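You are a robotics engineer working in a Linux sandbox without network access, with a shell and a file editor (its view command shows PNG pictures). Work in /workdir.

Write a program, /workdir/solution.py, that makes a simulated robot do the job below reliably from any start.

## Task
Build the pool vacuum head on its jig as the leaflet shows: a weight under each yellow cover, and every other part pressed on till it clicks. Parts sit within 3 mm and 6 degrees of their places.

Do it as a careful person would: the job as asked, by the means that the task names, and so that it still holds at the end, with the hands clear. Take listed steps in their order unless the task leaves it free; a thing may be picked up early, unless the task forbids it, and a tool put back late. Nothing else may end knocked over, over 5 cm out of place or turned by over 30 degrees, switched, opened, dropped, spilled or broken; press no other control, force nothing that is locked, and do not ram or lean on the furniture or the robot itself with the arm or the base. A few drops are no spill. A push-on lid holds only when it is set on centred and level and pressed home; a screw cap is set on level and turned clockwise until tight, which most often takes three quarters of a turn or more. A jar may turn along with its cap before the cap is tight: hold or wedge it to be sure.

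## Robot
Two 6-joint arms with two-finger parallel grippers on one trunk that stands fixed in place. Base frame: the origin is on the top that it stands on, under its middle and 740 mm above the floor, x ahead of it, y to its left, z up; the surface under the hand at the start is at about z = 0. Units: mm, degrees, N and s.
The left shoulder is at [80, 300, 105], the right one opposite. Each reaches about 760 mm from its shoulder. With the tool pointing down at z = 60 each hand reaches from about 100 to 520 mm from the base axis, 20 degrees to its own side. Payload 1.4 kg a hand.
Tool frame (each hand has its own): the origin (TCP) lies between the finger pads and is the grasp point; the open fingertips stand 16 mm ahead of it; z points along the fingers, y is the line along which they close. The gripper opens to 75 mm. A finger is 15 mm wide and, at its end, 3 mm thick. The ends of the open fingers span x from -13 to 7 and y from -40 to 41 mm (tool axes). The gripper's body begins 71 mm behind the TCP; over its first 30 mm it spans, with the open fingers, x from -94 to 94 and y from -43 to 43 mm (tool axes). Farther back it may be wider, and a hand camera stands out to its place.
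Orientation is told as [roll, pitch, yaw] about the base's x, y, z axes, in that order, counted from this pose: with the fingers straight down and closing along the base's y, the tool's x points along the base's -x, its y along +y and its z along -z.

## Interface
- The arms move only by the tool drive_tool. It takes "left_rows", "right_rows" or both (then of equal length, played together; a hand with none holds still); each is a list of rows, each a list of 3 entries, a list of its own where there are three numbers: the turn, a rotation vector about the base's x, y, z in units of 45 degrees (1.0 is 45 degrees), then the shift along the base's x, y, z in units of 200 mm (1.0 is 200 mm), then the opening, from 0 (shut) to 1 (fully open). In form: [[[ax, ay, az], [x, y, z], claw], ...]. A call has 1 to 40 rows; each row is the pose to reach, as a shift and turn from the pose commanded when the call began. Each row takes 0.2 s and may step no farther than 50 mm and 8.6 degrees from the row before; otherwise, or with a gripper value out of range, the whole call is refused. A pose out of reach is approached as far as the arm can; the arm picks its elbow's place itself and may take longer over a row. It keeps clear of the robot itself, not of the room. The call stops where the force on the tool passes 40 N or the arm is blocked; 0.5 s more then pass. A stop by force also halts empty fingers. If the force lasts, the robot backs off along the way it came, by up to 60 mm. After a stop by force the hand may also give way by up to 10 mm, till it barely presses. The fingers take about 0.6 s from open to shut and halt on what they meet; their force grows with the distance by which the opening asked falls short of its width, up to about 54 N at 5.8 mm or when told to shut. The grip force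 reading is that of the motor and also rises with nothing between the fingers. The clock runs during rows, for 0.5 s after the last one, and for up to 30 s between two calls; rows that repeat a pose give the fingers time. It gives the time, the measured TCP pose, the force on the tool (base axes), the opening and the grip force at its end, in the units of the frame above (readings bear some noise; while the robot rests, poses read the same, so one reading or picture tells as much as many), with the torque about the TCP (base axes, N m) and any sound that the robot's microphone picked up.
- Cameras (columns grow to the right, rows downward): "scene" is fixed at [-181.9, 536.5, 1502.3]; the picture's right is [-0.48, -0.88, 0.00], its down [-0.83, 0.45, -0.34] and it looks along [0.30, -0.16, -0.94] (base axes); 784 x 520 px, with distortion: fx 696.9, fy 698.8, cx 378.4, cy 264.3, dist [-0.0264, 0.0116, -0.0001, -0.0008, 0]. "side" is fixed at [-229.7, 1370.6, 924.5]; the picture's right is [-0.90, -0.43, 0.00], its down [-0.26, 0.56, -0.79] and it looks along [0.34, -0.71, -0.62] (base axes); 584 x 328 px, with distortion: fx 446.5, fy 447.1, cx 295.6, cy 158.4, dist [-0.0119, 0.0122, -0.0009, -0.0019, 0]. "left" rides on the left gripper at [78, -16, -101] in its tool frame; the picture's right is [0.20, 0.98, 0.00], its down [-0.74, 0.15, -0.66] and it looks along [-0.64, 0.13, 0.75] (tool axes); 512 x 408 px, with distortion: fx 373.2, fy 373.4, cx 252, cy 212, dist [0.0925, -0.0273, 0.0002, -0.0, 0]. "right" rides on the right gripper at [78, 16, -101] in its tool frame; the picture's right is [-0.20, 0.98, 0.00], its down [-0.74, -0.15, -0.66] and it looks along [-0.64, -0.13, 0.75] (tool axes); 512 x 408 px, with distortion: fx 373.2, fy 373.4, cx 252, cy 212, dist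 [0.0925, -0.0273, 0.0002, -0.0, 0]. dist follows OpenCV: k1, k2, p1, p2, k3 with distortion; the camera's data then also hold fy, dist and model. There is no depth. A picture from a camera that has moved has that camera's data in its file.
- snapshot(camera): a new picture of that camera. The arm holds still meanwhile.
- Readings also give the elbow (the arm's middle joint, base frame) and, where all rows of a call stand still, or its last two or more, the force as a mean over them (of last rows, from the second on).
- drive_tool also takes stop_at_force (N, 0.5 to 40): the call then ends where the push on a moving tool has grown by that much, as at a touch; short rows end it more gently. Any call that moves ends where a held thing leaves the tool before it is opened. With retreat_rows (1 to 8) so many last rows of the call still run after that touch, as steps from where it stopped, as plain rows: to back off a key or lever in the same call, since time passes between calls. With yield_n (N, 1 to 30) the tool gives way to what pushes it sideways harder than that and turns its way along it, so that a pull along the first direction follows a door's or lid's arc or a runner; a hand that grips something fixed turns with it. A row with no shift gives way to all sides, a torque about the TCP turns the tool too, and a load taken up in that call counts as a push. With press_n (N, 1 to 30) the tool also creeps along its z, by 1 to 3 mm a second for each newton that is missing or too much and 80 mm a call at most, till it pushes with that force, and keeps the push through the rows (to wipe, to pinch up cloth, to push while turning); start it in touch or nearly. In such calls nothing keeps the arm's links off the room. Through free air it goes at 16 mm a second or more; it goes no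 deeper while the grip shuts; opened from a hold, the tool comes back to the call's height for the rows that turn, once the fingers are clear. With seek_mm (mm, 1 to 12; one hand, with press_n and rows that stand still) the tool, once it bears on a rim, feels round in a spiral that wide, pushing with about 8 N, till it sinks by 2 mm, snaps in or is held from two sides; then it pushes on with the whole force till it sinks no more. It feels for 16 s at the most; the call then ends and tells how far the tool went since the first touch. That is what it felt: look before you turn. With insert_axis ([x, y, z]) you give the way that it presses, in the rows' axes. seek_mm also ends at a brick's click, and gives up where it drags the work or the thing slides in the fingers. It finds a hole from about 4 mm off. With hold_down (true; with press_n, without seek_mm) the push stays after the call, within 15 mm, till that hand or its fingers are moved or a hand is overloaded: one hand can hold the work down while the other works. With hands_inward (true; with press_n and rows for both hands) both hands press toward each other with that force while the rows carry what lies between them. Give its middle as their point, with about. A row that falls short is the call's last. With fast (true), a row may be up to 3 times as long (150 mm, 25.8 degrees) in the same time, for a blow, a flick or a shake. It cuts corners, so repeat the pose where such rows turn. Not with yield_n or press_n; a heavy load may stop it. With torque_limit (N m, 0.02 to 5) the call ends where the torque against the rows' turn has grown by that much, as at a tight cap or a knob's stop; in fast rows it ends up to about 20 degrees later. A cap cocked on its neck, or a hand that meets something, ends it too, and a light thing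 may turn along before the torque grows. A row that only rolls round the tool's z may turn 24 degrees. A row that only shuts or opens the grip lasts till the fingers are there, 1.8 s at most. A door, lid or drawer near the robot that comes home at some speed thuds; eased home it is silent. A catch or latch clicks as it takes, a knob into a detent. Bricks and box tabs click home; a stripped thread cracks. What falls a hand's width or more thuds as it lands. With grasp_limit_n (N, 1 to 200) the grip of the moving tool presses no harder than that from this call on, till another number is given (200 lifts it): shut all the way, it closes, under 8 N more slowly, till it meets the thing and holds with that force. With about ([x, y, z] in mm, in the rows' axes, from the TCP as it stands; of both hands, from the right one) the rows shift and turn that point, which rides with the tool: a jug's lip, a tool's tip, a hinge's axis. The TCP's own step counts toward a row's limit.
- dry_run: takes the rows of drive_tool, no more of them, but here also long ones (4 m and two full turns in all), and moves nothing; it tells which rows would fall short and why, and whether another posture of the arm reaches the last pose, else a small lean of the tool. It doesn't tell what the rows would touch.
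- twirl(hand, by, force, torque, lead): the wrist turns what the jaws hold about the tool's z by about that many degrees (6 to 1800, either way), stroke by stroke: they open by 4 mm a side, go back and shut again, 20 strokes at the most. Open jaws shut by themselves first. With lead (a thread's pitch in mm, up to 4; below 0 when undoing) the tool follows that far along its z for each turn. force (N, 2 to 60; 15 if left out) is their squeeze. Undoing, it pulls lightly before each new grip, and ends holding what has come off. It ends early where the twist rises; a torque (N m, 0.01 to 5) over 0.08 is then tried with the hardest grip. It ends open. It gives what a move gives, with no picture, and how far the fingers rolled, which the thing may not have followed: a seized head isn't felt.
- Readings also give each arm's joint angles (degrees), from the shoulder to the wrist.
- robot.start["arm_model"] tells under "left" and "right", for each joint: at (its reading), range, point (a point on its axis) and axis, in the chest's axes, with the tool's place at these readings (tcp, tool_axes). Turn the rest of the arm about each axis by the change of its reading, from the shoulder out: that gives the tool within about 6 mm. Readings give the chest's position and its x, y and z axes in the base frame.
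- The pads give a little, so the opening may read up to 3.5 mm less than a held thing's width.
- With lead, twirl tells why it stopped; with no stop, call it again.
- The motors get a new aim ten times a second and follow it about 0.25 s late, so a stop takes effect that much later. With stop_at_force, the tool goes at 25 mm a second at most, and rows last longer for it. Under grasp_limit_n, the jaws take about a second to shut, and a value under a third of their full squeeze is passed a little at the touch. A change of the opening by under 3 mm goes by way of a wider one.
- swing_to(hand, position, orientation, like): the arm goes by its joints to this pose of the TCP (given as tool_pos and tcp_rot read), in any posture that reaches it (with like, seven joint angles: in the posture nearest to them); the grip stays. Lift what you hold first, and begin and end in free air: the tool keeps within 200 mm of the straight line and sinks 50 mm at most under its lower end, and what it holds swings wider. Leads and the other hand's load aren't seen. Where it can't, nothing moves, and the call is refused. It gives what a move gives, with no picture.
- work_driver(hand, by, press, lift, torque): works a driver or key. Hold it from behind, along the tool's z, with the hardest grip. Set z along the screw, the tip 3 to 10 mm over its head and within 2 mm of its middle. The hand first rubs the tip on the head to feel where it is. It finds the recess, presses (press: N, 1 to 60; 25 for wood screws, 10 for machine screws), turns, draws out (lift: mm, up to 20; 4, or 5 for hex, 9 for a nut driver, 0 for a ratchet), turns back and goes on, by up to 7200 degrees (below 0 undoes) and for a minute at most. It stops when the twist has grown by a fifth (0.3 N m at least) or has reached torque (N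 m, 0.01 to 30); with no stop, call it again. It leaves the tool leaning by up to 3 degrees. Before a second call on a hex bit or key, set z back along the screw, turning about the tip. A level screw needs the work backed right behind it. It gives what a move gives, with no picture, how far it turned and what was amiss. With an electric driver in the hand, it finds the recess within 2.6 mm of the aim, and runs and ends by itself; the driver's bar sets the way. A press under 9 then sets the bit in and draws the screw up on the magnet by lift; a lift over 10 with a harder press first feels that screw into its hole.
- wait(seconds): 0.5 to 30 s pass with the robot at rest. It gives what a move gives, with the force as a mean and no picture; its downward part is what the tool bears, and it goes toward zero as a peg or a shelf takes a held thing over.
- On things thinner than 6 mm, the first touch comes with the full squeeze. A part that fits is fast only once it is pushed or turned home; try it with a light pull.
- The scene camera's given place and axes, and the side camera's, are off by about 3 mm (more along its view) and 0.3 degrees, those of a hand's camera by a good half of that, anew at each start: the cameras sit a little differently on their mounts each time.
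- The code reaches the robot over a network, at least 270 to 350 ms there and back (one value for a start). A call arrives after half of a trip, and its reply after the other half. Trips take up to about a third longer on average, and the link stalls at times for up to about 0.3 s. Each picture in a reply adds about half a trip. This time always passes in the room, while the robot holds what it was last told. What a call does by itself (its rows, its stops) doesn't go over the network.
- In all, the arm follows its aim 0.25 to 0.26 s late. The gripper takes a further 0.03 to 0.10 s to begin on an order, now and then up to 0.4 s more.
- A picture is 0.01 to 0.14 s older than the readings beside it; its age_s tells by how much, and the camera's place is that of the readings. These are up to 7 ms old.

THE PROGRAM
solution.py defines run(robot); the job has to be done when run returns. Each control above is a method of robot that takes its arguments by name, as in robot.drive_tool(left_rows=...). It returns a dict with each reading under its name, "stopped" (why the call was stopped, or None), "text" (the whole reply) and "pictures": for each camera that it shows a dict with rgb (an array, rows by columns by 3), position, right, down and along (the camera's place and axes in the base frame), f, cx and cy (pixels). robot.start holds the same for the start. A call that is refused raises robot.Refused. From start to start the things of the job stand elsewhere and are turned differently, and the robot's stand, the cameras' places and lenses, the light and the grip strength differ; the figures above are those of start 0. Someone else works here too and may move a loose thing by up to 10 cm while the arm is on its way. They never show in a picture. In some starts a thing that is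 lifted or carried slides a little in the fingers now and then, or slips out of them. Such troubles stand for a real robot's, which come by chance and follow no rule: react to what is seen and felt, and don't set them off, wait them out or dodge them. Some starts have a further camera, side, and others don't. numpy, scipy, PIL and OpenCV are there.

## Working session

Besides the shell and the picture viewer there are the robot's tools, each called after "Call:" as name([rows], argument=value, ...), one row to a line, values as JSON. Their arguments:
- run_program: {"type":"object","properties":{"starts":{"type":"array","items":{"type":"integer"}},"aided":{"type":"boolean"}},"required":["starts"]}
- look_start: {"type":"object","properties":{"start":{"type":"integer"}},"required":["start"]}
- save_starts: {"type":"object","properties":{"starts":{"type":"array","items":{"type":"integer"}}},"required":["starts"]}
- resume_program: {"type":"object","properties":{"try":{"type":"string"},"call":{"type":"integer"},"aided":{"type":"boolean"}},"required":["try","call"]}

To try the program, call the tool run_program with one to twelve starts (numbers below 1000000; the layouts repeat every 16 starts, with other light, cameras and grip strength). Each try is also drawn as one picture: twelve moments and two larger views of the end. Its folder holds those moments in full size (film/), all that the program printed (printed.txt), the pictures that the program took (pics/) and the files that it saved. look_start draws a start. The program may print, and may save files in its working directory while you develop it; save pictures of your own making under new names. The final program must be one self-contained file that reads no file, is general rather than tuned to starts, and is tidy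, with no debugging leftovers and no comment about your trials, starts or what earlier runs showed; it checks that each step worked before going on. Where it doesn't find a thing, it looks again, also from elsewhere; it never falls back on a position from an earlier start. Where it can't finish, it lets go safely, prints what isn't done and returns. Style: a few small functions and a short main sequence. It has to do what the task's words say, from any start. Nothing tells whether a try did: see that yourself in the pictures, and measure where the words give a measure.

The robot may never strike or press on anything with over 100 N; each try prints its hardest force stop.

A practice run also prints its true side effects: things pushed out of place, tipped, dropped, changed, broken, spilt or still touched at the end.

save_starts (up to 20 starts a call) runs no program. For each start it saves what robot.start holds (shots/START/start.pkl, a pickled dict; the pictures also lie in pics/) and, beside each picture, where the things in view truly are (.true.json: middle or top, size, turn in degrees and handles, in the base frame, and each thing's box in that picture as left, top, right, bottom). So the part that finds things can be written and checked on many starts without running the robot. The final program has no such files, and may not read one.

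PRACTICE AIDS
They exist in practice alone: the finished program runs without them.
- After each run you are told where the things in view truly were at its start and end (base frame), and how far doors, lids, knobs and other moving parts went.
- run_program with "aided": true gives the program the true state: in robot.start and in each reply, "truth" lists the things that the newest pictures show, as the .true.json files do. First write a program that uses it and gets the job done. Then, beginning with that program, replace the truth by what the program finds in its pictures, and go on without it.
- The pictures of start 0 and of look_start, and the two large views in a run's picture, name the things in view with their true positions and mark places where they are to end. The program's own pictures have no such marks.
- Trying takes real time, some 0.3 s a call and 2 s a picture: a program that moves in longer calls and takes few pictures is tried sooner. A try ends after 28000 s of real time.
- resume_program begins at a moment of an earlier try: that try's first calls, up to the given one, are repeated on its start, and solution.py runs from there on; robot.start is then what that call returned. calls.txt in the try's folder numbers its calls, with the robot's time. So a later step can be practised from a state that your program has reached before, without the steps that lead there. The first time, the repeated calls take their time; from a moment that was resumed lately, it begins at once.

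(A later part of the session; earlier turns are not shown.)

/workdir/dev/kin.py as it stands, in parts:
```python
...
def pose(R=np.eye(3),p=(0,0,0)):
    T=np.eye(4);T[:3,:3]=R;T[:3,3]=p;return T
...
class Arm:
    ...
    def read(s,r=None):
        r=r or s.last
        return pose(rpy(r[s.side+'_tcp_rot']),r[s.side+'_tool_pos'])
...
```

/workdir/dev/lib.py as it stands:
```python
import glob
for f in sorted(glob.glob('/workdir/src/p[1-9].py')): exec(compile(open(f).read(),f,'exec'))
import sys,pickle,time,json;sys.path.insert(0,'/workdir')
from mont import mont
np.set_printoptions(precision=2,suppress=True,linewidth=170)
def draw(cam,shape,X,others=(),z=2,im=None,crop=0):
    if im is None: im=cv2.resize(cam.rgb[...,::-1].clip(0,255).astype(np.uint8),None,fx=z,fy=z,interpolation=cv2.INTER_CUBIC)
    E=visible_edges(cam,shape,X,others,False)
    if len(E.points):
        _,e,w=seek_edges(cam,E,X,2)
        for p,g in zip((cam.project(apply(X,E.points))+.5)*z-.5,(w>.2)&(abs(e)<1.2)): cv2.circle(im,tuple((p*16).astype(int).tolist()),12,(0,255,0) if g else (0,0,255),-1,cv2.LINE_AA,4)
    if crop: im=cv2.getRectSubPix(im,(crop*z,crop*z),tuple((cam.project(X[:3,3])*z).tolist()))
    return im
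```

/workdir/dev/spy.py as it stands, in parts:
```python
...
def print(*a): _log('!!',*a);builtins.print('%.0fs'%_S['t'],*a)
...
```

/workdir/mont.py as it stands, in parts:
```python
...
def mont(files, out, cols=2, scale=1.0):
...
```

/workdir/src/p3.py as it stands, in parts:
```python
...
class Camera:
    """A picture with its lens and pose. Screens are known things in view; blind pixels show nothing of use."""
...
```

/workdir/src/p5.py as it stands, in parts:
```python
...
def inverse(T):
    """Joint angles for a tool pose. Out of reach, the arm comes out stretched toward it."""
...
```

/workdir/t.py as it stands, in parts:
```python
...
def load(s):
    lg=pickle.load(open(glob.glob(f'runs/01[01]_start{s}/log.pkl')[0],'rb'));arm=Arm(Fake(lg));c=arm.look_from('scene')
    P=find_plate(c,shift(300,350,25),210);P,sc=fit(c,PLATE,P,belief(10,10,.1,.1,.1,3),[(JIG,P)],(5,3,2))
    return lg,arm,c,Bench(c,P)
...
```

```bash
cd /workdir; tail -c +14000 runs/013_start32/out.txt; ls -la --time-style=full-iso runs/013_start32 | sort -k7 | sed -n '2,4p;$p'; ls runs/013_start32 | grep -v '^f[0-9]'; du -sh runs/013_start32; df -h . | tail -1
```

```text
ne
  #649 m_whe 0.74/4 [ 3.7  0.2 -0.4] [ 4.2 -1.9 -4.8]
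  #654 m_whe 0.60/1 [-2.   0.3  0.8] [ 0.4 -0.1  0. ]
 picked wheel at [171. 710.  20.] like 0.71 cost 4 w 14 skew 0 q [-79.  33.  80.  61.  93.  71.] stop None gap 13.2
  #663 seat 0.74/1 [-0.1  0.1  1.5] [ 0.4 -1.  -0.2] 0.74/1 [ 0.9  0.5 -1.2] [ 0.2  0.2 -0.1]
!! Trying again: the wheel cannot be placed as it is held.
 put down lags -0.3* -0.8* -0.4* 0.1 0.9 1.1 0.9 0.7 1.4 2.5 0.4 -0.7
1142s cpu 135 call 681 survey [0, 0, 0, 0, 0] seated 11
 plan wheel at [316.  66.  19.] like 0.80 cost 2 w 14 skew 0 q [43. 24. 93. 59. 90. -0.] stop None
  #684 m_whe 0.72/4 [ 1.6 -1.2 -1. ] [-4.8  2.8 -2.1]
  #688 m_whe 0.71/1 [-0.7 -0.8  0.3] [-0.4 -0.3  0. ]
 picked wheel at [317.  64.  19.] like 0.80 cost 3 w 14 skew 0 q [40. 23. 94. 57. 84. -5.] stop None gap 12.8
  #695 seat 0.75/1 [-0.1  0.  -0.5] [-0.6 -0.8 -0. ] 0.75/1 [ 0.8  0.6 -1. ] [ 0.2  0.2 -0.2]
  #698 seat 0.83/1 [-0.3 -0.3  0.6] [-0.4  0.1 -0.4] 0.68/1 [ 0.9  0.4 -1.2] [ 0.4  0.3 -0.2]
 pressed True [-0.  -0.5  0.4] lags 0.9 -0.9 -0.9 -0.7 -0.7 0.6 1.0 1.0 2.0 2.0 0.6 0.9 0.8 1.0 1.3*
1197s cpu 139 call 718 survey [0, 0, 0, 0, 0] seated 12
 plan wheel at [245. 805.  19.] like 0.53 cost 4 w 14 skew 0 q [-74.  49.  55.  54.  72. -38.] stop None
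  #720 m_whe 0.89/4 [-0.5  2.1  1. ] [4.  2.7 4.1]
  #724 m_whe 0.81/1 [ 0.4 -0.4  0.3] [ 0.2 -0.1  0. ]
 picked wheel at [244. 806.  21.] like 0.53 cost 4 w 14 skew 0 q [-71.  49.  55.  54.  80. -34.] stop None gap 12.8
  #731 seat 0.77/1 [ 0.2 -0.2  1.6] [-0.1 -0.4 -0.5] 0.70/1 [ 0.4 -0.2 -0.2] [-0.2  0.1 -0.1]
!! Trying again: the wheel cannot be placed as it is held.
 put down lags -0.1* -1.1* 0.1 0.1 0.1 0.6 1.5 2.6 0.6 -1.1
1247s cpu 144 call 747 survey [0, 0, 0, 0, 0] seated 12
 plan wheel at [311.  63.  19.] like 0.78 cost 2 w 14 skew 0 q [43. 24. 94. 59. 90. -1.] stop None
  #750 m_whe 0.70/4 [ 2.1 -0.4 -0.9] [ 2.8 -3.7 -0.2]
  #753 m_whe 0.63/1 [-0.3 -0.2 -0.2] [ 0.2 -0.8 -0.1]
 picked wheel at [313.  62.  18.] like 0.78 cost 3 w 14 skew 0 q [46. 23. 94. 58. 95.  1.] stop None gap 13.2
  #761 seat 0.77/1 [-0.6 -0.4  2. ] [-1.   0.4 -0.4] 0.68/1 [-0.  -0.  -0.2] [-0.3  0.1  0. ]
!! Trying again: the wheel cannot be placed as it is held.
 put down lags -1.5 0.1 0.8 0.7 0.2 0.9 1.4 2.7 0.2 -2.2
1298s cpu 148 call 777 survey [0, 0, 0, 0, 0] seated 12
 plan wheel at [313.  59.  19.] like 0.76 cost 2 w 14 skew 0 q [44. 24. 93. 59. 90. -0.] stop None
  #780 m_whe 0.69/4 [ 2.4  0.9 -1. ] [ 2.3 -3.9 -1.2]
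  #785 m_whe 0.64/1 [0.6 0.5 0.3] [ 0.4 -1.   0.3]
 picked wheel at [316.  60.  19.] like 0.76 cost 3 w 14 skew 0 q [46. 24. 94. 57. 94.  0.] stop None gap 13.2
  #792 seat 0.77/1 [-0.5 -0.3  1.6] [-1.4 -0.6  0.1] 0.69/1 [-0.1  0.2 -0.5] [-0.3  0.1  0. ]
!! Trying again: the wheel cannot be placed as it is held.
 put down lags -0.6 -0.5 -1.5 -1.2 -0.6 0.5 1.6 2.7 0.5 -2.6
1351s cpu 153 call 808 survey [0, 0, 0, 0, 0] seated 12
 plan wheel at [314.  62.  19.] like 0.75 cost 2 w 14 skew 0 q [43. 24. 93. 59. 90. -0.] stop None
  #811 m_whe 0.68/4 [ 1.4  0.6 -0.9] [ 2.5 -4.2 -1.7]
  #815 m_whe 0.62/1 [-1.1 -1.2  0.3] [-0.2 -0.4 -0.8]
 picked wheel at [314.  61.  19.] like 0.75 cost 3 w 14 skew 0 q [46. 23. 95. 57. 95. -0.] stop None gap 12.9
  #823 seat 0.73/1 [-0.4 -0.4  1.6] [ 0.5 -0.1 -1.2] 0.69/1 [ 0.1 -0.4 -0.4] [-0.3  0.1 -0.1]
!! Trying again: the wheel cannot be placed as it is held.
 put down lags 0.7 -0.2 0.9 -0.0 0.3 -0.2 0.9 2.1 0.4 -2.7
1402s cpu 157 call 839 survey [0, 0, 0, 0, 0] seated 12
 plan wheel at [315.  61.  19.] like 0.79 cost 2 w 14 skew 0 q [43. 25. 92. 59. 90. -0.] stop None
  #842 m_whe 0.71/4 [ 2.2 -0.1 -0.8] [ 2.9 -3.7 -0.2]
  #847 m_whe 0.65/1 [0.7 0.8 0.1] [-0.3 -0.6 -0.3]
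 picked wheel at [318.  61.  18.] like 0.79 cost 3 w 14 skew 0 q [45. 24. 93. 58. 95.  1.] stop None gap 13.0
  #855 seat 0.77/1 [-0.5 -0.4  2.1] [-1.3 -0.  -0.3] 0.69/1 [-0.3  0.  -0.4] [-0.3  0.1  0. ]
!! Trying again: the wheel cannot be placed as it is held.
 put down lags 0.7 0.3 0.5 0.8 0.8 0.4 1.1 2.3 0.3 -0.1
1456s cpu 162 call 871 survey [0, 0, 0, 0, 0] seated 12
 plan wheel at [315.  61.  20.] like 1.00 cost 2 w 14 skew 0 q [43. 24. 92. 59. 90. -2.] stop None
  #874 m_whe 0.08/4 [-28.9   7.8  -0.8] [ -0.6   0.1 107.7]
 picked None gap 38.1
!! Trying again: the wheel is not where it was seen.
1476s cpu 164 call 878 survey [0, 0, 0, 0, 0] seated 12
 plan wheel at [267.  81.  19.] like 0.69 cost 2 w 14 skew 0 q [ 50.  17. 103.  60.  90. -26.] stop None
  #881 m_whe 0.80/4 [ 2.  -0.4 -0.6] [-0.4 -0.4  6.4]
  #886 m_whe 0.78/1 [0.5 0.1 0.2] [-0.4 -0.7  0.4]
 picked wheel at [269.  80.  19.] like 0.69 cost 2 w 14 skew 0 q [ 49.  18. 103.  59.  90. -20.] stop None gap 13.1
  #894 seat 0.75/1 [ 0.1 -0.3  1.4] [-1.6 -0.3  0.2] 0.68/1 [-0.2 -0.2 -0.3] [-0.3  0.1  0. ]
  #896 seat 0.82/1 [ 0.  -0.4 -0.3] [-1.2 -1.1 -0.6] 0.72/1 [ 0.1 -0.2 -0.4] [-0.2  0.1 -0.2]
  #898 seat 0.86/1 [ 0.1 -0.  -0.1] [-0.1 -1.1 -0.2] 0.71/1 [-0.3 -0.5 -0. ] [-0.2  0.2 -0.3]
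 pressed True [ 0.1 -0.6  0.5] lags 0.4 0.4 1.0 0.4 0.2 -0.0 0.1 -0.1 -0.3 -0.0*
  call 909 {'heard': 'pop'} F [-2.8, 3.5, -0.3] at [207.2, 206.8, 59.7]
1530s cpu 169 call 913 survey [0, 0, 0, 0, 0] seated 13
 plan wheel at [542. 638.  19.] like 0.65 cost 4 w 14 skew 0 q [-36.  48.  60.  36.  85.  -8.] stop None
  #915 m_whe 0.44/4 [18.6 14.4  7.7] [ 6.8  3.5 -2. ]
  #918 m_whe 0.09/1 [ 0.9  3.2 -0.1] [-1.4 -1.2 15.1]
 picked None gap 38.3
!! Trying again: the wheel is not where it was seen.
1550s cpu 171 call 921 survey [0, 0, 0, 0, 0] seated 13
 plan wheel at [542. 638.  19.] like 0.65 cost 4 w 14 skew 0 q [-36.  48.  60.  36.  85.  -8.] stop None
  #923 m_whe 0.48/4 [18.5 14.8  7.2] [ 4.9  2.4 -0.8]
  #927 m_whe 0.15/1 [0.2 0.1 0.1] [-1.  -0.6  2.3]
 picked None gap 38.3
!! Trying again: the wheel is not where it was seen.
1571s cpu 174 call 930 survey [0, 0, 0, 0, 0] seated 13
 plan wheel at [542. 638.  19.] like 0.65 cost 4 w 14 skew 0 q [-36.  48.  60.  36.  85.  -8.] stop None
  #932 m_whe 0.81/4 [9.3 7.2 9.8] [  2.6  -7.7 175.3]
  #935 m_whe 0.12/1 [-0.1  2.9  0.8] [ 6.   2.  20.2]
 picked None gap 38.3
!! Trying again: the wheel is not where it was seen.
1592s cpu 177 call 938 survey [0, 0, 0, 0, 0] seated 13
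 plan wheel at [542. 638.  19.] like 0.66 cost 5 w 14 skew 0 q [-36.  48.  60.  36.  85.  -8.] stop None
  #940 m_whe 0.79/4 [5.1 5.  6.2] [ 4.8  1.9 -4.1]
  #943 m_whe 0.15/1 [-1.8  2.8 -0.5] [ 3.5  0.5 24.3]
 picked None gap 38.3
!! Trying again: the wheel is not where it was seen.
1619s cpu 180 call 949 survey [0, 0, 1, 0, 0] seated 13
 plan wheel at [286. 792.  15.] like 0.62 cost 23 w 38 skew 0 q [-56.  44.  74.  33. 130.  50.] stop (array([316.,  61.,  19.]), array([0., 0., 1.]))
  #952 m_whe 0.89/4 [-2.7  0.8  1.2] [ -2.8   6.2 -11.1]
  #956 m_whe 0.81/1 [ 0.   0.2 -0.7] [-0.9 -0.   0.5]
 picked wheel at [283. 793.  15.] like 0.62 cost 23 w 38 skew 0 q [-59.  36.  89.  14. 116.  26.] stop (array([316.,  61.,  19.]), array([0., 0., 1.])) gap 36.4
 put down lags 0.7* -0.1* 0.2 0.5 -0.5 -0.9 -1.6 -0.2 1.1 2.4 0.5 -0.8
1692s cpu 191 call 983 survey [0, 0, 1, 0, 0] seated 13
 plan wheel at [317.  61.  17.] like 1.00 cost 2 w 14 skew 0 q [43. 25. 93. 58. 90. -2.] stop None
  #985 m_whe 0.66/4 [ 0.6 -1.   1.5] [ 7.4  8.6 -2.3]
  #989 m_whe 0.62/1 [-0.8 -0.8  0. ] [ 0.1 -0.6  0.3]
 picked wheel at [317.  59.  19.] like 1.00 cost 2 w 14 skew 0 q [43. 24. 93. 58. 89. -5.] stop None gap 13.0
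  #998 seat 0.80/1 [-0.5 -0.2  0.6] [-0.3  1.9 -0.5] 0.67/1 [-0.3  0.2  0. ] [-0.1  0.  -0.1]
  #1001 seat 0.85/1 [-0. -0.  0.] [-0.1  0.6 -0.2] 0.68/1 [-0.2  0.   0. ] [ 0.1  0.1 -0.2]
 pressed True [ 0.4 -0.5  0.9] lags -0.7 -0.0 -0.1 0.6 -0.0 -0.1 -0.2 -0.4 0.3 0.4 0.4 0.5*
1747s cpu 195 call 1021 survey [0, 0, 1, 0, 0] seated 14
 plan wheel at [386. 770.  15.] like 0.78 cost 49 w 38 skew 0 q [-57.  38.  88.   6.  83.  -6.] stop (array([261.,  13.,  15.]), array([0. , 0.9, 0.5]))
  #1023 m_whe 0.82/4 [ 0.9 -1.1 -0.4] [ 0.8 -1.2  9.1]
  #1027 m_whe 0.77/1 [-1.1  0.7  0. ] [-0.4 -0.1  1.4]
 picked wheel at [386. 770.  14.] like 0.78 cost 49 w 38 skew 0 q [-55.  37.  91.   3.  91.   1.] stop (array([261.,  13.,  15.]), array([0. , 0.9, 0.5])) gap 36.2
 put down lags 1.5* -1.0* -1.4 -0.5 -0.4 -0.2 0.1 1.5 2.8 0.9 -1.6
1814s cpu 207 call 1051 survey [0, 0, 1, 0, 0] seated 14
 plan wheel at [259.  14.  15.] like 0.82 cost 24 w 38 skew 0 q [ 79.  35. 100.  60. 128. -63.] stop (array([328.,  75.,  19.]), array([0., 0., 1.]))
  #1053 m_whe 0.86/4 [ 0.3 -0.2 -0.9] [ 5.5  3.6 12.8]
  #1058 m_whe 0.90/1 [1.2 0.8 0.3] [ 0.3  0.3 -0.4]
 picked wheel at [260.  15.  14.] like 0.82 cost 24 w 38 skew 0 q [ 78.  37.  97.  64. 127. -61.] stop (array([328.,  75.,  19.]), array([0., 0., 1.])) gap 36.5
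 put down lags 0.6 -1.1 0.0 -0.4 -0.4 -0.5 0.4 0.7 2.0 0.5 -3.2
1885s cpu 222 call 1088 survey [0, 0, 1, 0, 0] seated 14
 plan wheel at [328.  75.  18.] like 1.00 cost 2 w 14 skew 0 q [33. 21. 99. 61. 90. 78.] stop None
  #1090 m_whe 0.82/4 [0.  1.  0.5] [ 0.5 -1.   0.2]
  #1094 m_whe 0.75/1 [-0.7 -1.1  0.5] [ 0.3 -0.3 -0.6]
 picked wheel at [327.  75.  19.] like 1.00 cost 2 w 14 skew 0 q [ 33.  20. 100.  60.  91.  78.] stop None gap 13.0
  #1101 seat 0.79/1 [ 0.1 -0.1  1. ] [ 0.1 -0.   0.1] 0.65/1 [0.9 0.1 0.2] [ 0.1 -0.1 -0.2]
  #1104 seat 0.87/1 [ 0.2 -0.1 -0.5] [-0.4  1.  -0.1] 0.65/1 [1.1 0.2 0.1] [ 0.2 -0.1 -0.2]
 pressed True [ 0.2 -0.7  1.3] lags -0.1 -0.1 -0.2 0.3 -0.2 0.5 0.8 0.9 0.3 0.8 0.8*
1972s cpu 229 call 1136 survey [0, 0, 0, 0, 0] seated 15
 plan wheel at [540. 636.  19.] like 0.61 cost 5 w 14 skew 0 q [-37.  38.  85.  10.  81.  -8.] stop None
  #1138 m_whe 0.76/4 [-0.4  0.9 -0.8] [ 4.2  2.1 -2.4]
  #1142 m_whe 0.61/1 [ 2.1 -0.3 -0.7] [ 0.3  0.2 -0.1]
 picked wheel at [542. 636.  18.] like 0.61 cost 6 w 14 skew 0 q [-36.  38.  86.   9.  83. -13.] stop None gap 13.0
  #1148 seat 0.84/1 [ 0.4 -0.1  0.1] [-0.2 -0.8 -0.4] 0.63/1 [0.4 1.2 0.2] [ 0.1  0.  -0. ]
  #1151 seat 0.91/1 [ 0.1 -0.  -0.3] [-0.1 -0.  -0.1] 0.66/1 [ 0.9  0.8 -0.5] [ 0.4  0.  -0.1]
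 pressed True [-0.4  0.4  0.6] lags -1.6* -1.1* -0.0* -0.0* -0.0* 1.1 1.5 1.3 1.4 1.4 0.7 0.4 0.5 0.2*
2020s cpu 232 call 1170 survey [0, 0, 0, 0, 0] seated 16
 plan hose cuff at [433. 451.  34.] like 0.64 cost 3 w 38 skew 0 q [-22.  30.  81.  59.  90.   1.] stop None
  #1172 m_hos 0.95/4 [-1.9 -0.6  1. ] [ 0.  -0.1  0. ]
  #1175 m_hos 0.92/1 [-0.5  0.6 -0. ] [ 0.  -0.1 -1.9]
 picked hose cuff at [430. 451.  34.] like 0.64 cost 3 w 38 skew 0 q [-22.  29.  82.  59.  90.   1.] stop None gap 37.2
  #1184 seat 0.90/1 [-0.1  0.1 -0.3] [0.3 0.2 0.2] 0.56/1 [ 0.7  0.3 -0. ] [ 0.  -0.2 -0.1]
  #1187 seat 0.92/1 [ 0. -0. -0.] [0. 0. 0.] 0.58/1 [ 0.7  0.5 -0.6] [ 0.  -0.4 -0.2]
 pressed True [ 0.  -0.6  0.3] lags 1.7* -0.5* -0.5* -0.5* -0.5* -0.1 0.2 -0.4 -0.7 -0.6 0.1 0.0 -1.1 -1.1 -0.8 -0.3 0.3*
2073s cpu 235 call 1209 survey [0, 0, 0, 0, 0] seated 17
 plan handle at [475. 759.  68.] like 0.71 cost 12 w 28 skew 0 q [-47.  44.  55.  31.  91.   1.] stop None
  #1211 m_han 0.63/12 [-2.2 -2.4  1.8] [ -0.1   0.3 -12. ]
  #1215 m_han 0.61/1 [-1.2 -1.2 -1.1] [-0.5  0.4  0.7]
 picked handle at [472. 755.  69.] like 0.71 cost 12 w 28 skew 0 q [-50.  44.  54.  33.  81.  -9.] stop None gap 28.1
  #1227 seat 0.63/1 [ 0.8  0.6 -2.5] [ 1.1 -0.1 -0.6] 0.00/1 [0. 0. 0.] [0. 0. 0.]
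!! Trying again: the handle or its seat is not seen well.
 put down lags 0.5* -0.7* -0.7* 0.5 1.9 0.2 -1.9
  #1241 m_han 0.79/12 [1.4 2.7 4. ] [  1.3  -0.  -26.7]
2127s cpu 244 call 1241 survey [0, 0, 0, 0, 0] seated 17
 plan handle at [102. 657.  71.] like 0.63 cost 6 w 28 skew 0 q [-85.   9.  93.  59.  81. -24.] stop None
  #1243 m_han 0.75/12 [-1.3 -1.8  0. ] [ -2.8   1.2 -11. ]
  #1247 m_han 0.73/1 [ 0.1 -0.1  0.8] [ 0.2  0.1 -5.1]
 picked handle at [101. 655.  71.] like 0.63 cost 6 w 28 skew 0 q [-85.  13.  87.  65.  79. -35.] stop None gap 28.3
  #1256 seat 0.60/1 [-0.2 -0.1  2. ] [ 1.1 -2.2  0.4] 0.44/1 [ 0.3  0.2 -0.3] [0.5 0.3 0.3]
  #1260 seat 0.55/1 [ 0. -0. -0.] [-0.1 -0.1  0.5] 0.70/1 [ 0.7 -0.1 -0.5] [0.2 0.2 0.2]
 pressed False [ 5.5  0.8 13.7] lags 1.0 -0.6 -0.8 -0.3 0.1 0.1 0.5 0.3 0.2 1.1 2.2 3.2 W 4.6 5.7 6.6 6.9 7.4
  #1280 seat 0.61/1 [-7.3 -1.3  0.4] [-1.4  7.7  0.5] 0.71/1 [ 0.6 -0.7 -0.5] [ 0.2  0.1 -0. ]
  #1283 seat 0.62/1 [-0.6 -0.2  0. ] [-0.   0.5  0.8] 0.75/1 [-0.   1.1 -0.3] [-0.2  0.1 -0.1]
  #1285 seat 0.63/1 [-0. -0. -0.] [-0.   0.   0.3] 0.77/1 [ 0.1  1.2 -0.4] [-0.3  0.1 -0.1]
 pressed False [11.3  2.4 19.9] lags 0.8 0.7 0.5 0.3 1.6 2.8 4.0 W 5.3 6.5 6.1 6.4 7.3
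  #1300 seat 0.66/1 [-8.4 -1.7  0.6] [-1.8  9.   0.6] 0.82/1 [-0.   0.1 -0.4] [0.2 0.2 0.2]
  #1304 seat 0.68/1 [0.1 0.  0. ] [-0.   0.1  0.8] 0.80/1 [-0.5  0.4 -0.3] [ 0.   0.1 -0.1]
 pressed False [ 4.9  1.7 22.4] lags -0.5 -0.6 0.1 0.9 2.4 3.7 W 4.8 6.0 7.2
!! Trying again: the handle does not go home.
 put down lags -1.8 -0.8 -0.6 -0.6 0.4 2.1 0.0 0.3
  #1332 m_han 0.59/12 [-0.1  0.   0.8] [ -2.2  -0.3 -12.7]
2268s cpu 257 call 1332 survey [0, 0, 0, 0, 0] seated 17
 plan handle at [275.  25.  67.] like 0.65 cost 6 w 28 skew 0 q [ 50.   5.  98.  56.  84. -12.] stop None
  #1334 m_han 0.72/12 [-0.6  2.2  2.3] [  -0.6   -1.8 -168.9]
  #1338 m_han 0.62/1 [-0.7  0.1  0.1] [0.  0.2 1.3]
 picked handle at [274.  28.  70.] like 0.65 cost 5 w 28 skew 0 q [52.  8. 94. 60. 90. -0.] stop None gap 27.9
  #1348 seat 0.68/1 [-0.1 -0.9  1.3] [-0.4 -1.   0. ] 0.70/1 [ 0.7 -0.9 -0.3] [-0.2 -0.  -0.3]
  #1353 seat 0.69/1 [0.  0.  0.2] [ 0.1 -0.6 -0.4] 0.78/1 [ 0.4 -0.6 -0.3] [ 0.   0.2 -0.2]
 pressed True [-0.1 -0.8  3.1] lags 0.6 -0.0 0.3 0.1 -1.3 -0.5 -0.1 0.7 1.6 2.8 3.9 W 5.0 6.2 6.4 3.2 2.8 3.1*
  call 1373 {'heard': 'pop'} F [-1.3, -0.4, -1.2] at [322.5, 347.7, 154.6]
!! The vacuum head is built.
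-rw-r--r--  1 agent agent   32212 1970-01-01 00:00:00.000000000 +0000 calls.txt
-rw-r--r--  1 agent agent 1171745 1970-01-01 00:00:00.000000000 +0000 film.png
drwxr-xr-x 31 agent agent    4096 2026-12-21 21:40:29.510813183 +0000 ..
drwxr-xr-x  4 agent agent    4096 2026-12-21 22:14:06.538793575 +0000 .
calls.txt
film
film.png
out.txt
pics
printed.txt
solution.py
78M	runs/013_start32
/dev/vda        252G  1.9G   80G   3% /
```

```bash
cd /workdir; sed -n '900,915p;1362,1377p' runs/013_start32/calls.txt; ls runs/013_start32/pics | wc -l; ls runs/013_start32/pics | tail -5; ls runs/013_start32/film; cat runs/013_start32/printed.txt | tail -3; grep -l pop runs/*/*.txt; cat dev/exp1.py | head -70
```

```text
900 1512.0 s drive_tool
901 1513.0 s drive_tool
902 1514.1 s drive_tool
903 1515.1 s drive_tool
904 1516.2 s drive_tool
905 1517.3 s drive_tool
906 1518.3 s drive_tool
907 1519.4 s drive_tool
908 1520.4 s drive_tool
909 1521.6 s drive_tool
910 1523.2 s drive_tool
911 1524.9 s drive_tool
912 1530.4 s drive_tool
913 1530.7 s snapshot
914 1537.9 s drive_tool
915 1538.3 s snapshot
1362 2310.9 s drive_tool
1363 2311.9 s drive_tool
1364 2313.0 s drive_tool
1365 2318.4 s drive_tool
1366 2319.5 s drive_tool
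1367 2320.6 s drive_tool
1368 2321.6 s drive_tool
1369 2322.7 s drive_tool
1370 2323.8 s drive_tool
1371 2324.8 s drive_tool
1372 2325.9 s drive_tool
1373 2327.2 s drive_tool
1374 2328.8 s drive_tool
1375 2333.8 s drive_tool
440
993_scene.png
996_scene.json
996_scene.png
999_left.json
999_left.png
00_0s.png
01_124s.png
02_390s.png
03_636s.png
04_867s.png
05_1143s.png
06_1531s.png
07_1611s.png
08_1739s.png
09_1877s.png
10_2120s.png
11_2334s.png
2101s Trying again: the handle or its seat is not seen well.
2234s Trying again: the handle does not go home.
2334s The vacuum head is built.
runs/013_start32/out.txt
from geo import *
import pickle,sys
M=plate_model();WM=wheel_model(WG);WT=box_model(28,56,14,STEEL);CV=box_model(42,70,18,YELLOW)
BODY=np.zeros((408,512),bool);BODY[360:]=1
def look(L,model,X,tag,inf,others=(),reaches=(20,12,8,5,3,2),cam=None,only=None):
    cam=cam or L.see(tag);C=inv(cam.T)
    oth=[(finger_model(FG,L.last['left_finger_gap']),inv(L.cal.mount()))]+[(m,C@Y) for m,Y in others]
    Y,sc,S,H=fit(cam,model,C@X,inf,oth,mask=BODY,reaches=reaches,only=only)
    cam.im=draw(cam,S,Y,2,getattr(cam,'im',None));cv2.imwrite('fit_%02d_%s.jpg'%(len(L.log),tag),cam.im)
    D=inv(X)@cam.T@Y;print('  fit',tag,'%.2f'%sc,len(S['P']),D[:3,3],rotvec(D[:3,:3]));return cam.T@Y,cam
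def up(T,h): return pose(p=[0,0,h])@T
def high(L,T,z=135):
    T=T.copy();T[2,3]=max(z,T[2,3]);a=np.cross(unit(np.r_[T[:2,3]-[60,300],0]),[0,0,1])
    while margin(L.cal.toread(T))<3: T[:3,:3]=rot(a*3)@T[:3,:3]
    return T
def servo(L,T,n=3,tol=.4,**kw):
    A=L.aim(T);off=L.cmd[:3,3]-L.read()[:3,3]
    L.line(pose(A[:3,:3],A[:3,3]),**kw)
    for _ in range(n):
        e=A[:3,3]-L.read()[:3,3]
        if np.linalg.norm(e)<tol: break
        L.line(pose(p=e*.8)@L.cmd)
sig=lambda *s:np.diag(1/np.array(s,float)**2)
def pick(L,model,X,G,claw,inf,tag):
    L.go(high(L,up(X@G,50)),claw);L.go(high(L,up(X@G,45),0));X,_=look(L,model,X,tag,inf)
    servo(L,up(X@G,20),1);X,_=look(L,model,X,tag,inf,reaches=(8,5,3,2))
    servo(L,X@G,1);L.line(L.cmd,0);H=inv(L.tcp())@X
    L.line(up(L.cmd,10));L.go(high(L,up(L.tcp(),40)));return H
def place(L,model,H,P,S,tag,hs=(35,12),others=()):
    L.go(high(L,up(P@S@inv(H),50)))
    for h in hs:
        servo(L,up(P@S@inv(H),h))
        X,cam=look(L,model,L.tcp()@H,tag+'_held',sig(3,3,3,3,3,3),[(M,P)],reaches=(8,5,3,2));H=inv(L.tcp())@X
        P,_=look(L,M,P,tag+'_held',info,[(model,X)]+[(m,P@Y) for m,Y in others],reaches=(8,5,3,2),cam=cam,only=strong)
        D=inv(P@S)@X;print('  REL',D[:3,3],rotvec(D[:3,:3]))
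    servo(L,up(P@S@inv(H),hs[-1]))
    return P,H
def rel(L,model,H,P,S,tag):
    X,cam=look(L,model,L.tcp()@H,tag,sig(3,3,3,3,3,3),[(M,P)],reaches=(8,5,3,2))
    P,_=look(L,M,P,tag,info,[(model,X)],reaches=(8,5,3,2),cam=cam,only=strong)
    D=inv(P@S)@X;print('  REL',D[:3,3],rotvec(D[:3,:3]))
def run(robot):
    sys.stdout=open('out.txt','w',buffering=1)
    L=TArm(robot);P=pose(p=[267,348,25.7])
    calibrate(L,P,M)
    try:
        X=pose(rz(-173+180)@ry(90),[103,664,19]);G=inv(X)@tool([103,664,19+7+16],97)
        H=pick(L,WM,X,G,.5,sig(10,10,10,5,5,.1),'wh')
        S=pose(rx(90),[58,145,9]);A=[S@pose(rx(f)@rz(a)) for f in (0,180) for a in range(0,360,2)];S=max(A,key=lambda S:np.trace((S@inv(H))[:3,:3]@DOWN))
        P,H=place(L,WM,H,P,S,'wh',(40,22))
        for h in (15,10,7,4,2,0,-2,-4,-7): L.lin(up(P@S@inv(H),h),hold=2)
        rel(L,WM,H,P,S,'wh_in');L.line(L.cmd,.35);L.line(up(L.cmd,30));look(L,WM,P@S,'wh_done',sig(3,3,3,3,3,3),[(M,P)]);L.go(high(L,L.tcp()))
        CM=cuff_model(CG);X=pose(p=[431,450,0]);G=tool([0,0,62-14+0],0,0)
        L.go(high(L,tool([400,450,140])),1);X,_=look(L,CM,X,'cuff0',sig(10,10,1,1,1,.1))
        H=pick(L,CM,X,G,.8,sig(10,10,1,1,1,.1),'cuff')
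        S=pose(p=[-14,0,3])
        P,H=place(L,CM,H,P,S,'cuff',(35,20))
        for h in (15,10,7,4,2,0,-2,-4,-7): L.lin(up(P@S@inv(H),h),hold=2)
        rel(L,CM,H,P,S,'cuff_in');L.line(L.cmd,.8);L.line(up(L.cmd,35));look(L,CM,P@S,'cuff_done',sig(3,3,3,3,3,3),[(M,P)]);L.go(high(L,L.tcp(),160))
    finally:
        pickle.dump(L.log,open('log.pkl','wb'));sys.stdout.close();sys.stdout=sys.__stdout__
```

```bash
cd /workdir; cat mont.py; python -c "
from mont import mont
import glob
r='runs/013_start32/'
f=lambda L:[glob.glob(r+'f%03d_*'%n)[0] for n in L]
mont(f([264,267,273,285,915,918,932,935,1138]),'v/a.png',3,1)
mont(f([1211,1215,1227,1256,1260,1280,1304,1348,1353]),'v/b.png',3,1)
"
```

```text
import sys, cv2, numpy as np
def mont(files, out, cols=2, scale=1.0):
    ims=[cv2.imread(f) if isinstance(f,str) else f for f in files]
    ims=[cv2.resize(i,None,fx=scale,fy=scale,interpolation=cv2.INTER_CUBIC if scale>1 else cv2.INTER_AREA) for i in ims]
    h=max(i.shape[0] for i in ims); w=max(i.shape[1] for i in ims)
    rows=(len(ims)+cols-1)//cols
    M=np.zeros((rows*h,cols*w,3),np.uint8)
    for k,i in enumerate(ims):
        r,c=divmod(k,cols); M[r*h:r*h+i.shape[0],c*w:c*w+i.shape[1]]=i
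    cv2.imwrite(out,M)
if __name__=='__main__':
    mont(sys.argv[4:],sys.argv[1],int(sys.argv[2]),float(sys.argv[3]))
```

View /workdir/v/a.png

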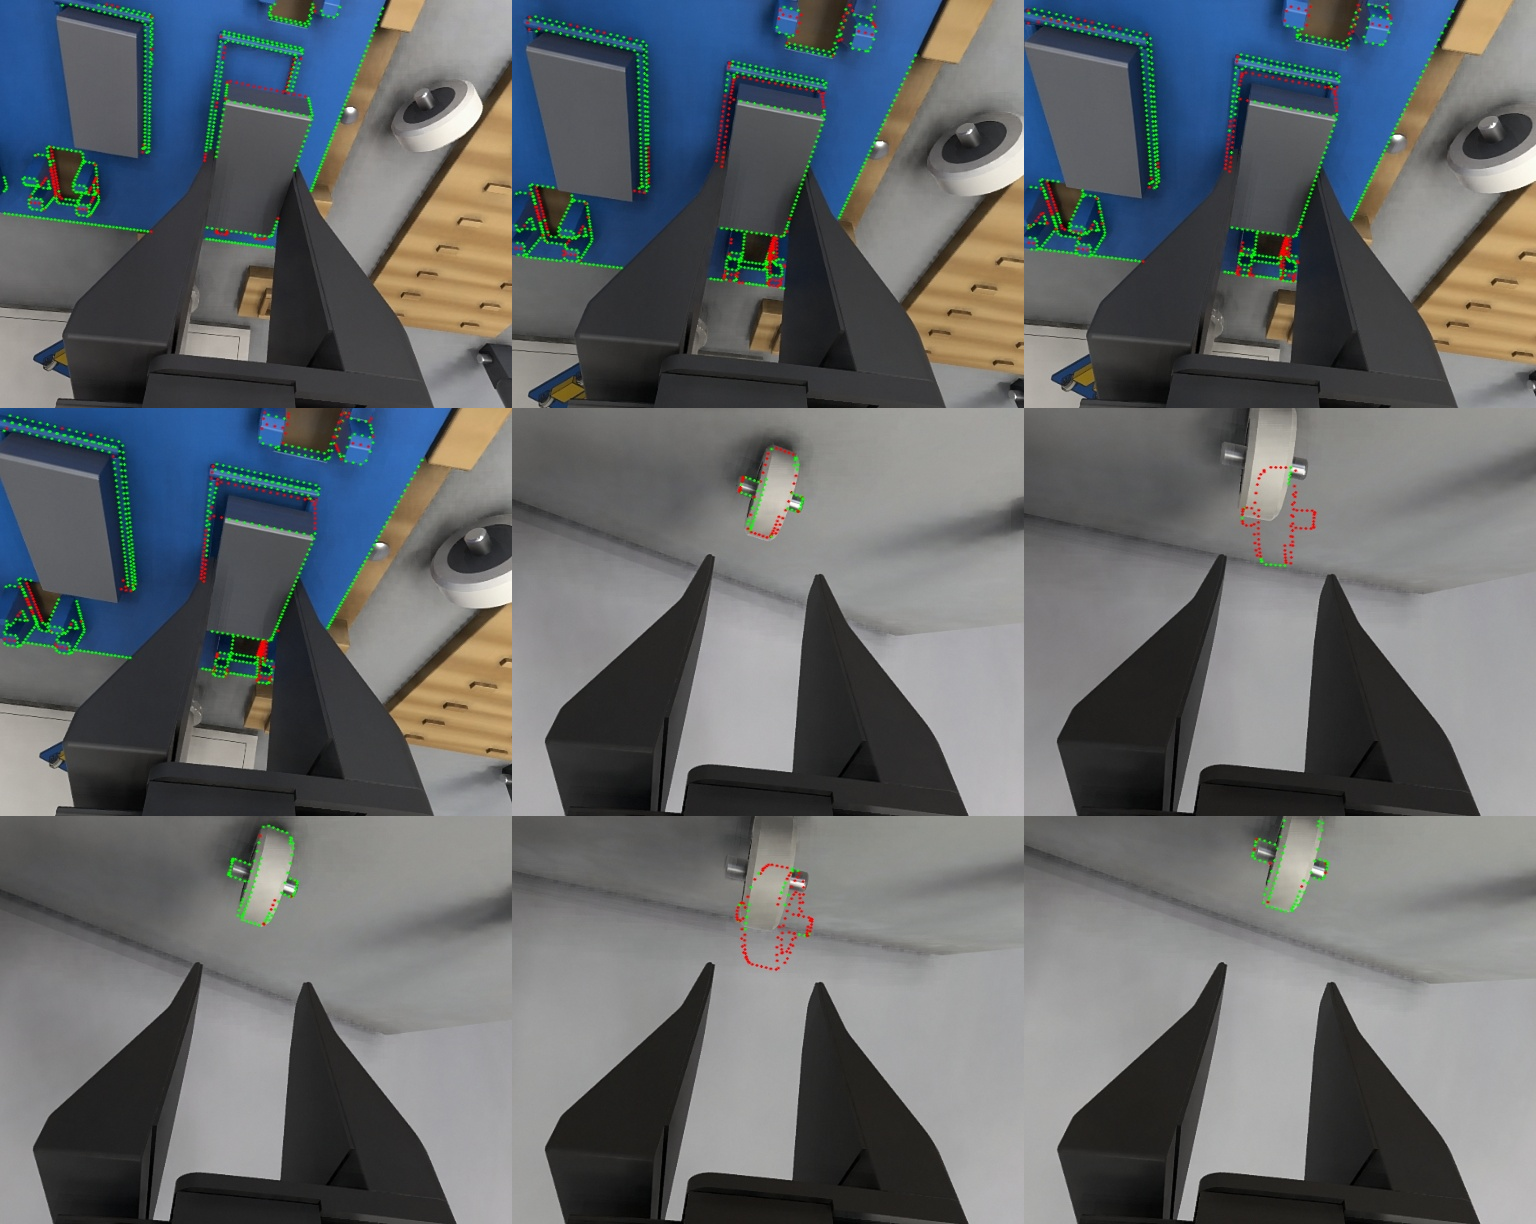

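View /workdir/v/b.png

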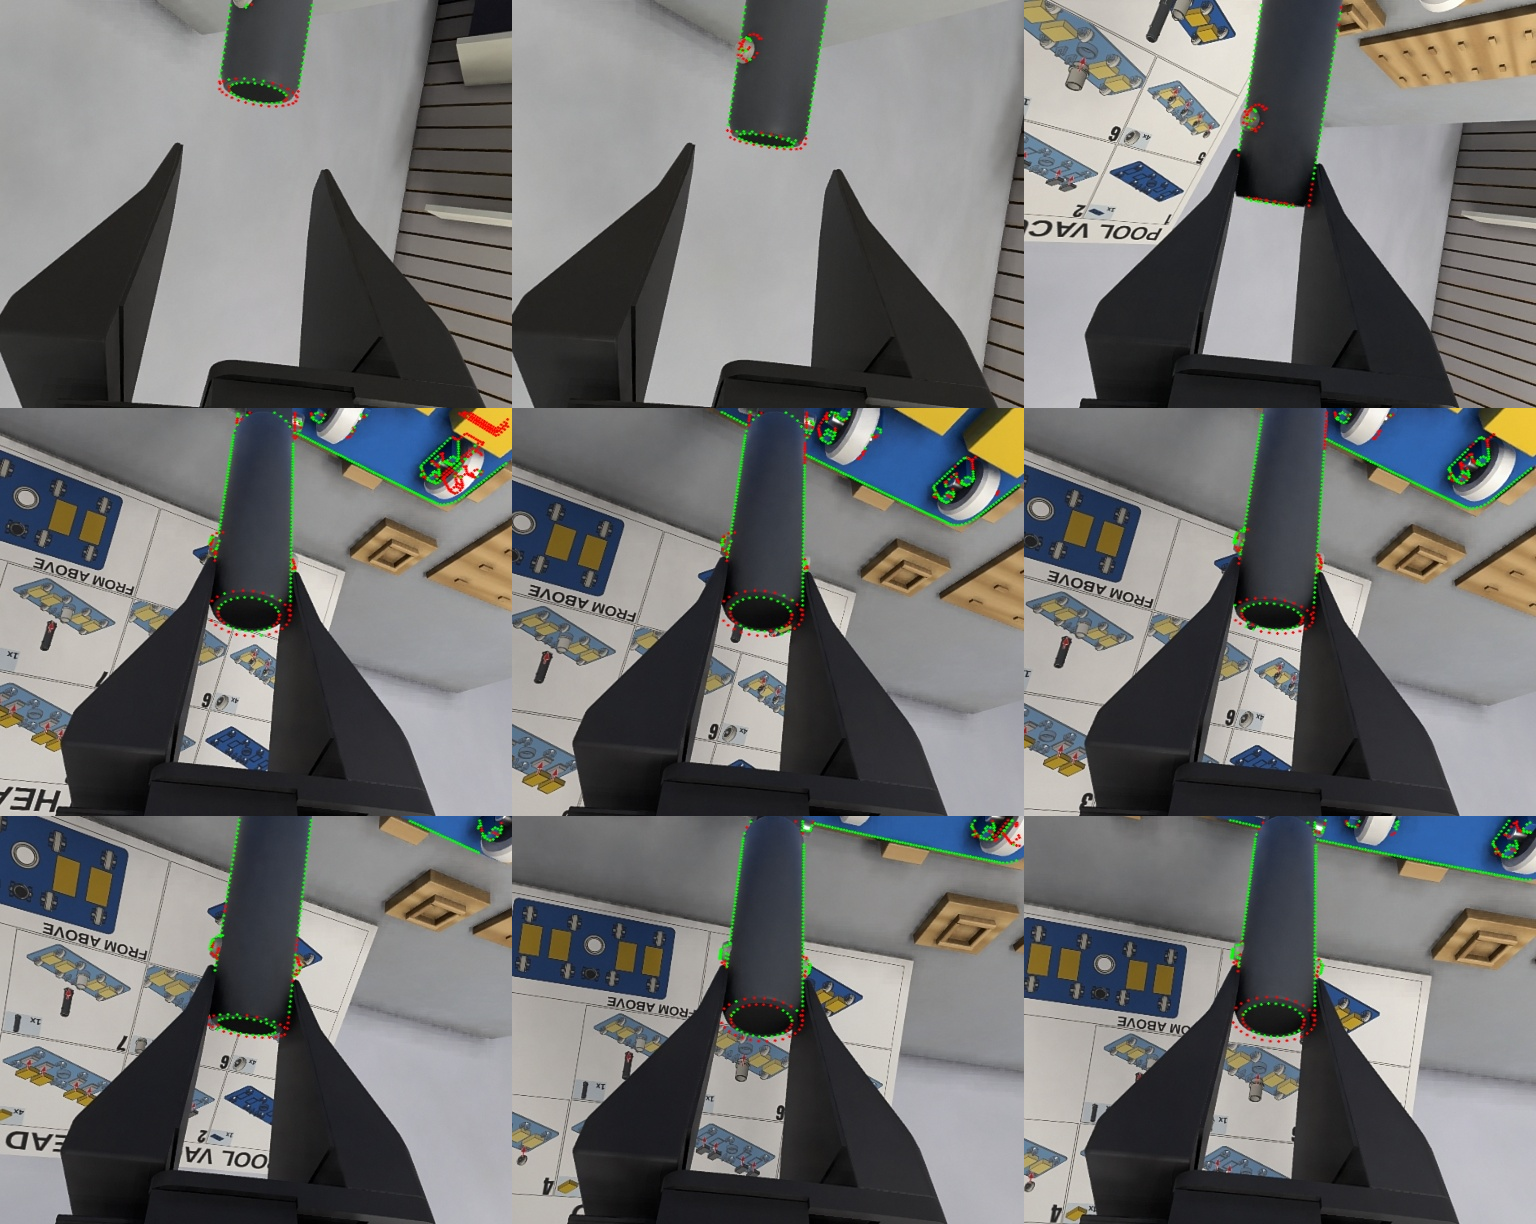

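```bash
cd /workdir; cat > t20.py <<'E'
exec(open('/workdir/dev/lib.py').read())
from PIL import Image
def pic(run,n,name='left'):
    d=json.load(open(f'/workdir/runs/{run}/pics/{n:03d}_{name}.json'));d['rgb']=np.array(Image.open(f'/workdir/runs/{run}/pics/{n:03d}_{name}.png').convert('RGB'));return d
E
python - <<'E'
exec(open('t20.py').read())
import os
print(sorted(int(f.split('_')[0]) for f in os.listdir('runs/013_start32/pics') if f.endswith('left.png'))[-75:])
print({k:v for k,v in pic('013_start32',999).items() if k!='rgb'})
E
sed -n '911,945p' runs/013_start32/calls.txt | tr '\n' ';'
```

```text
[745, 767, 771, 778, 797, 800, 808, 827, 832, 839, 858, 862, 870, 889, 894, 902, 921, 928, 933, 941, 943, 945, 962, 965, 970, 974, 979, 982, 987, 990, 999, 1003, 1032, 1036, 1045, 1048, 1070, 1074, 1100, 1105, 1137, 1141, 1148, 1151, 1173, 1176, 1178, 1180, 1183, 1185, 1189, 1195, 1198, 1219, 1222, 1231, 1234, 1258, 1262, 1274, 1288, 1290, 1294, 1303, 1307, 1327, 1330, 1332, 1347, 1351, 1380, 1382, 1386, 1396, 1401]
{'position': [362.9, 682.3, 76.5], 'right': [-0.8, -0.5809, -0.1504], 'down': [-0.1584, -0.0373, 0.9866], 'along': [-0.5788, 0.8131, -0.0622], 'f': 373.2, 'cx': 252.0, 'cy': 212.0, 'fy': 373.4, 'dist': [0.0925, -0.0273, 0.0002, -0.0, 0], 'model': 'radial', 'age_s': 0.021}
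911 1524.9 s drive_tool;912 1530.4 s drive_tool;913 1530.7 s snapshot;914 1537.9 s drive_tool;915 1538.3 s snapshot;916 1540.3 s drive_tool;917 1541.8 s drive_tool;918 1542.2 s snapshot;919 1544.2 s drive_tool;920 1550.0 s drive_tool;921 1550.3 s snapshot;922 1557.9 s drive_tool;923 1558.2 s snapshot;924 1560.7 s drive_tool;925 1562.0 s drive_tool;926 1563.1 s drive_tool;927 1563.4 s snapshot;928 1565.4 s drive_tool;929 1571.4 s drive_tool;930 1571.8 s snapshot;931 1579.4 s drive_tool;932 1579.7 s snapshot;933 1582.1 s drive_tool;934 1583.4 s drive_tool;935 1583.7 s snapshot;936 1585.7 s drive_tool;937 1591.5 s drive_tool;938 1591.8 s snapshot;939 1599.2 s drive_tool;940 1599.5 s snapshot;941 1601.5 s drive_tool;942 1603.0 s drive_tool;943 1603.3 s snapshot;944 1605.5 s drive_tool;945 1611.1 s drive_tool;
```

```bash
cd /workdir; python - <<'E'
exec(open('t20.py').read())
import os
calls=[int(l.split()[0]) for l in open('runs/013_start32/calls.txt') if 'snapshot' in l]
pics=sorted((int(f.split('_')[0]),f.split('_')[1][:-4]) for f in os.listdir('runs/013_start32/pics') if f.endswith('.png'))
print(len(calls),len(pics),pics[:8],calls[:8])
pics=pics[len(pics)-len(calls):]
for c,(p,n) in zip(calls,pics):
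    if 910<c<945 or 1130<c<1145:
        d=pic('013_start32',p,n)
        if n=='left':
            cam=Camera(d);T=cam.pose@inv(MOUNT);print(c,p,T[:3,3],inverse(T),d['age_s'])
E
```

```text
216 220 [(0, 'left'), (0, 'right'), (0, 'scene'), (0, 'side'), (4, 'scene'), (7, 'left'), (10, 'left'), (12, 'left')] [3, 5, 7, 9, 11, 13, 15, 17]
915 962 [531.19 636.04  87.33] [-36.89  51.16  44.06  49.31  83.52  -6.11] 0.029
918 965 [547.53 646.16  64.03] [-35.    52.63  48.01  40.75  88.6  -10.51] 0.035
923 970 [530.38 633.64  84.33] [-36.76  51.4   44.02  49.85  83.52  -6.  ] 0.024
927 974 [546.54 647.39  60.54] [-36.37  41.11  75.91  12.18  84.67  -8.7 ] 0.031
932 979 [533.93 636.28  92.92] [-36.69  53.11  39.09  52.54  83.8   -5.86] 0.027
935 982 [535.15 638.45  62.29] [-37.23  37.75  81.28  10.24  80.83 -11.32] 0.04
940 987 [531.89 636.75  85.7 ] [-36.96  52.52  41.73  50.85  83.39  -5.92] 0.036
943 990 [534.73 637.66  61.99] [-35.76  52.69  46.66  46.04  85.89 -11.19] 0.028
1131 1178 [259.83 731.51 175.58] [-49.87  38.03  53.82  76.28 122.45 -76.43] 0.049
1133 1180 [265.57 354.51 176.58] [-47.1  -37.25 129.3   64.85  63.29  80.05] 0.033
1136 1183 [291.35 514.68 174.42] [-19.4    1.53 103.06  67.75 123.24 -69.7 ] 0.024
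1138 1185 [524.36 631.33  77.39] [-37.94  37.64  74.82  22.09  79.84  -6.8 ] 0.044
1142 1189 [524.8  630.92  52.65] [-37.05  38.44  79.26  16.6   81.6  -11.11] 0.047
```

```bash
cd /workdir; cat >> t20.py <<'E'
import os
def callpic(run,c):
    calls=[int(l.split()[0]) for l in open(f'runs/{run}/calls.txt') if 'snapshot' in l]
    pics=sorted((int(f.split('_')[0]),f.split('_')[1][:-4]) for f in os.listdir(f'runs/{run}/pics') if f.endswith('.png'))
    return pic(run,*pics[len(pics)-len(calls):][calls.index(c)])
E
python - <<'E'
exec(open('t20.py').read())
import glob
ims=[]
for c in (23,1241,1332):
    a=callpic('013_start32',c)['rgb'][...,::-1];b=cv2.imread(glob.glob('runs/013_start32/f%03d_*'%c)[0])
    ims+=[(255*(a[100:330,190:320]/255)**.6).astype(np.uint8),b[100:330,190:320]]
mont(ims,'v/a.png',6,2.2)
E
```

```text
(no output)
```

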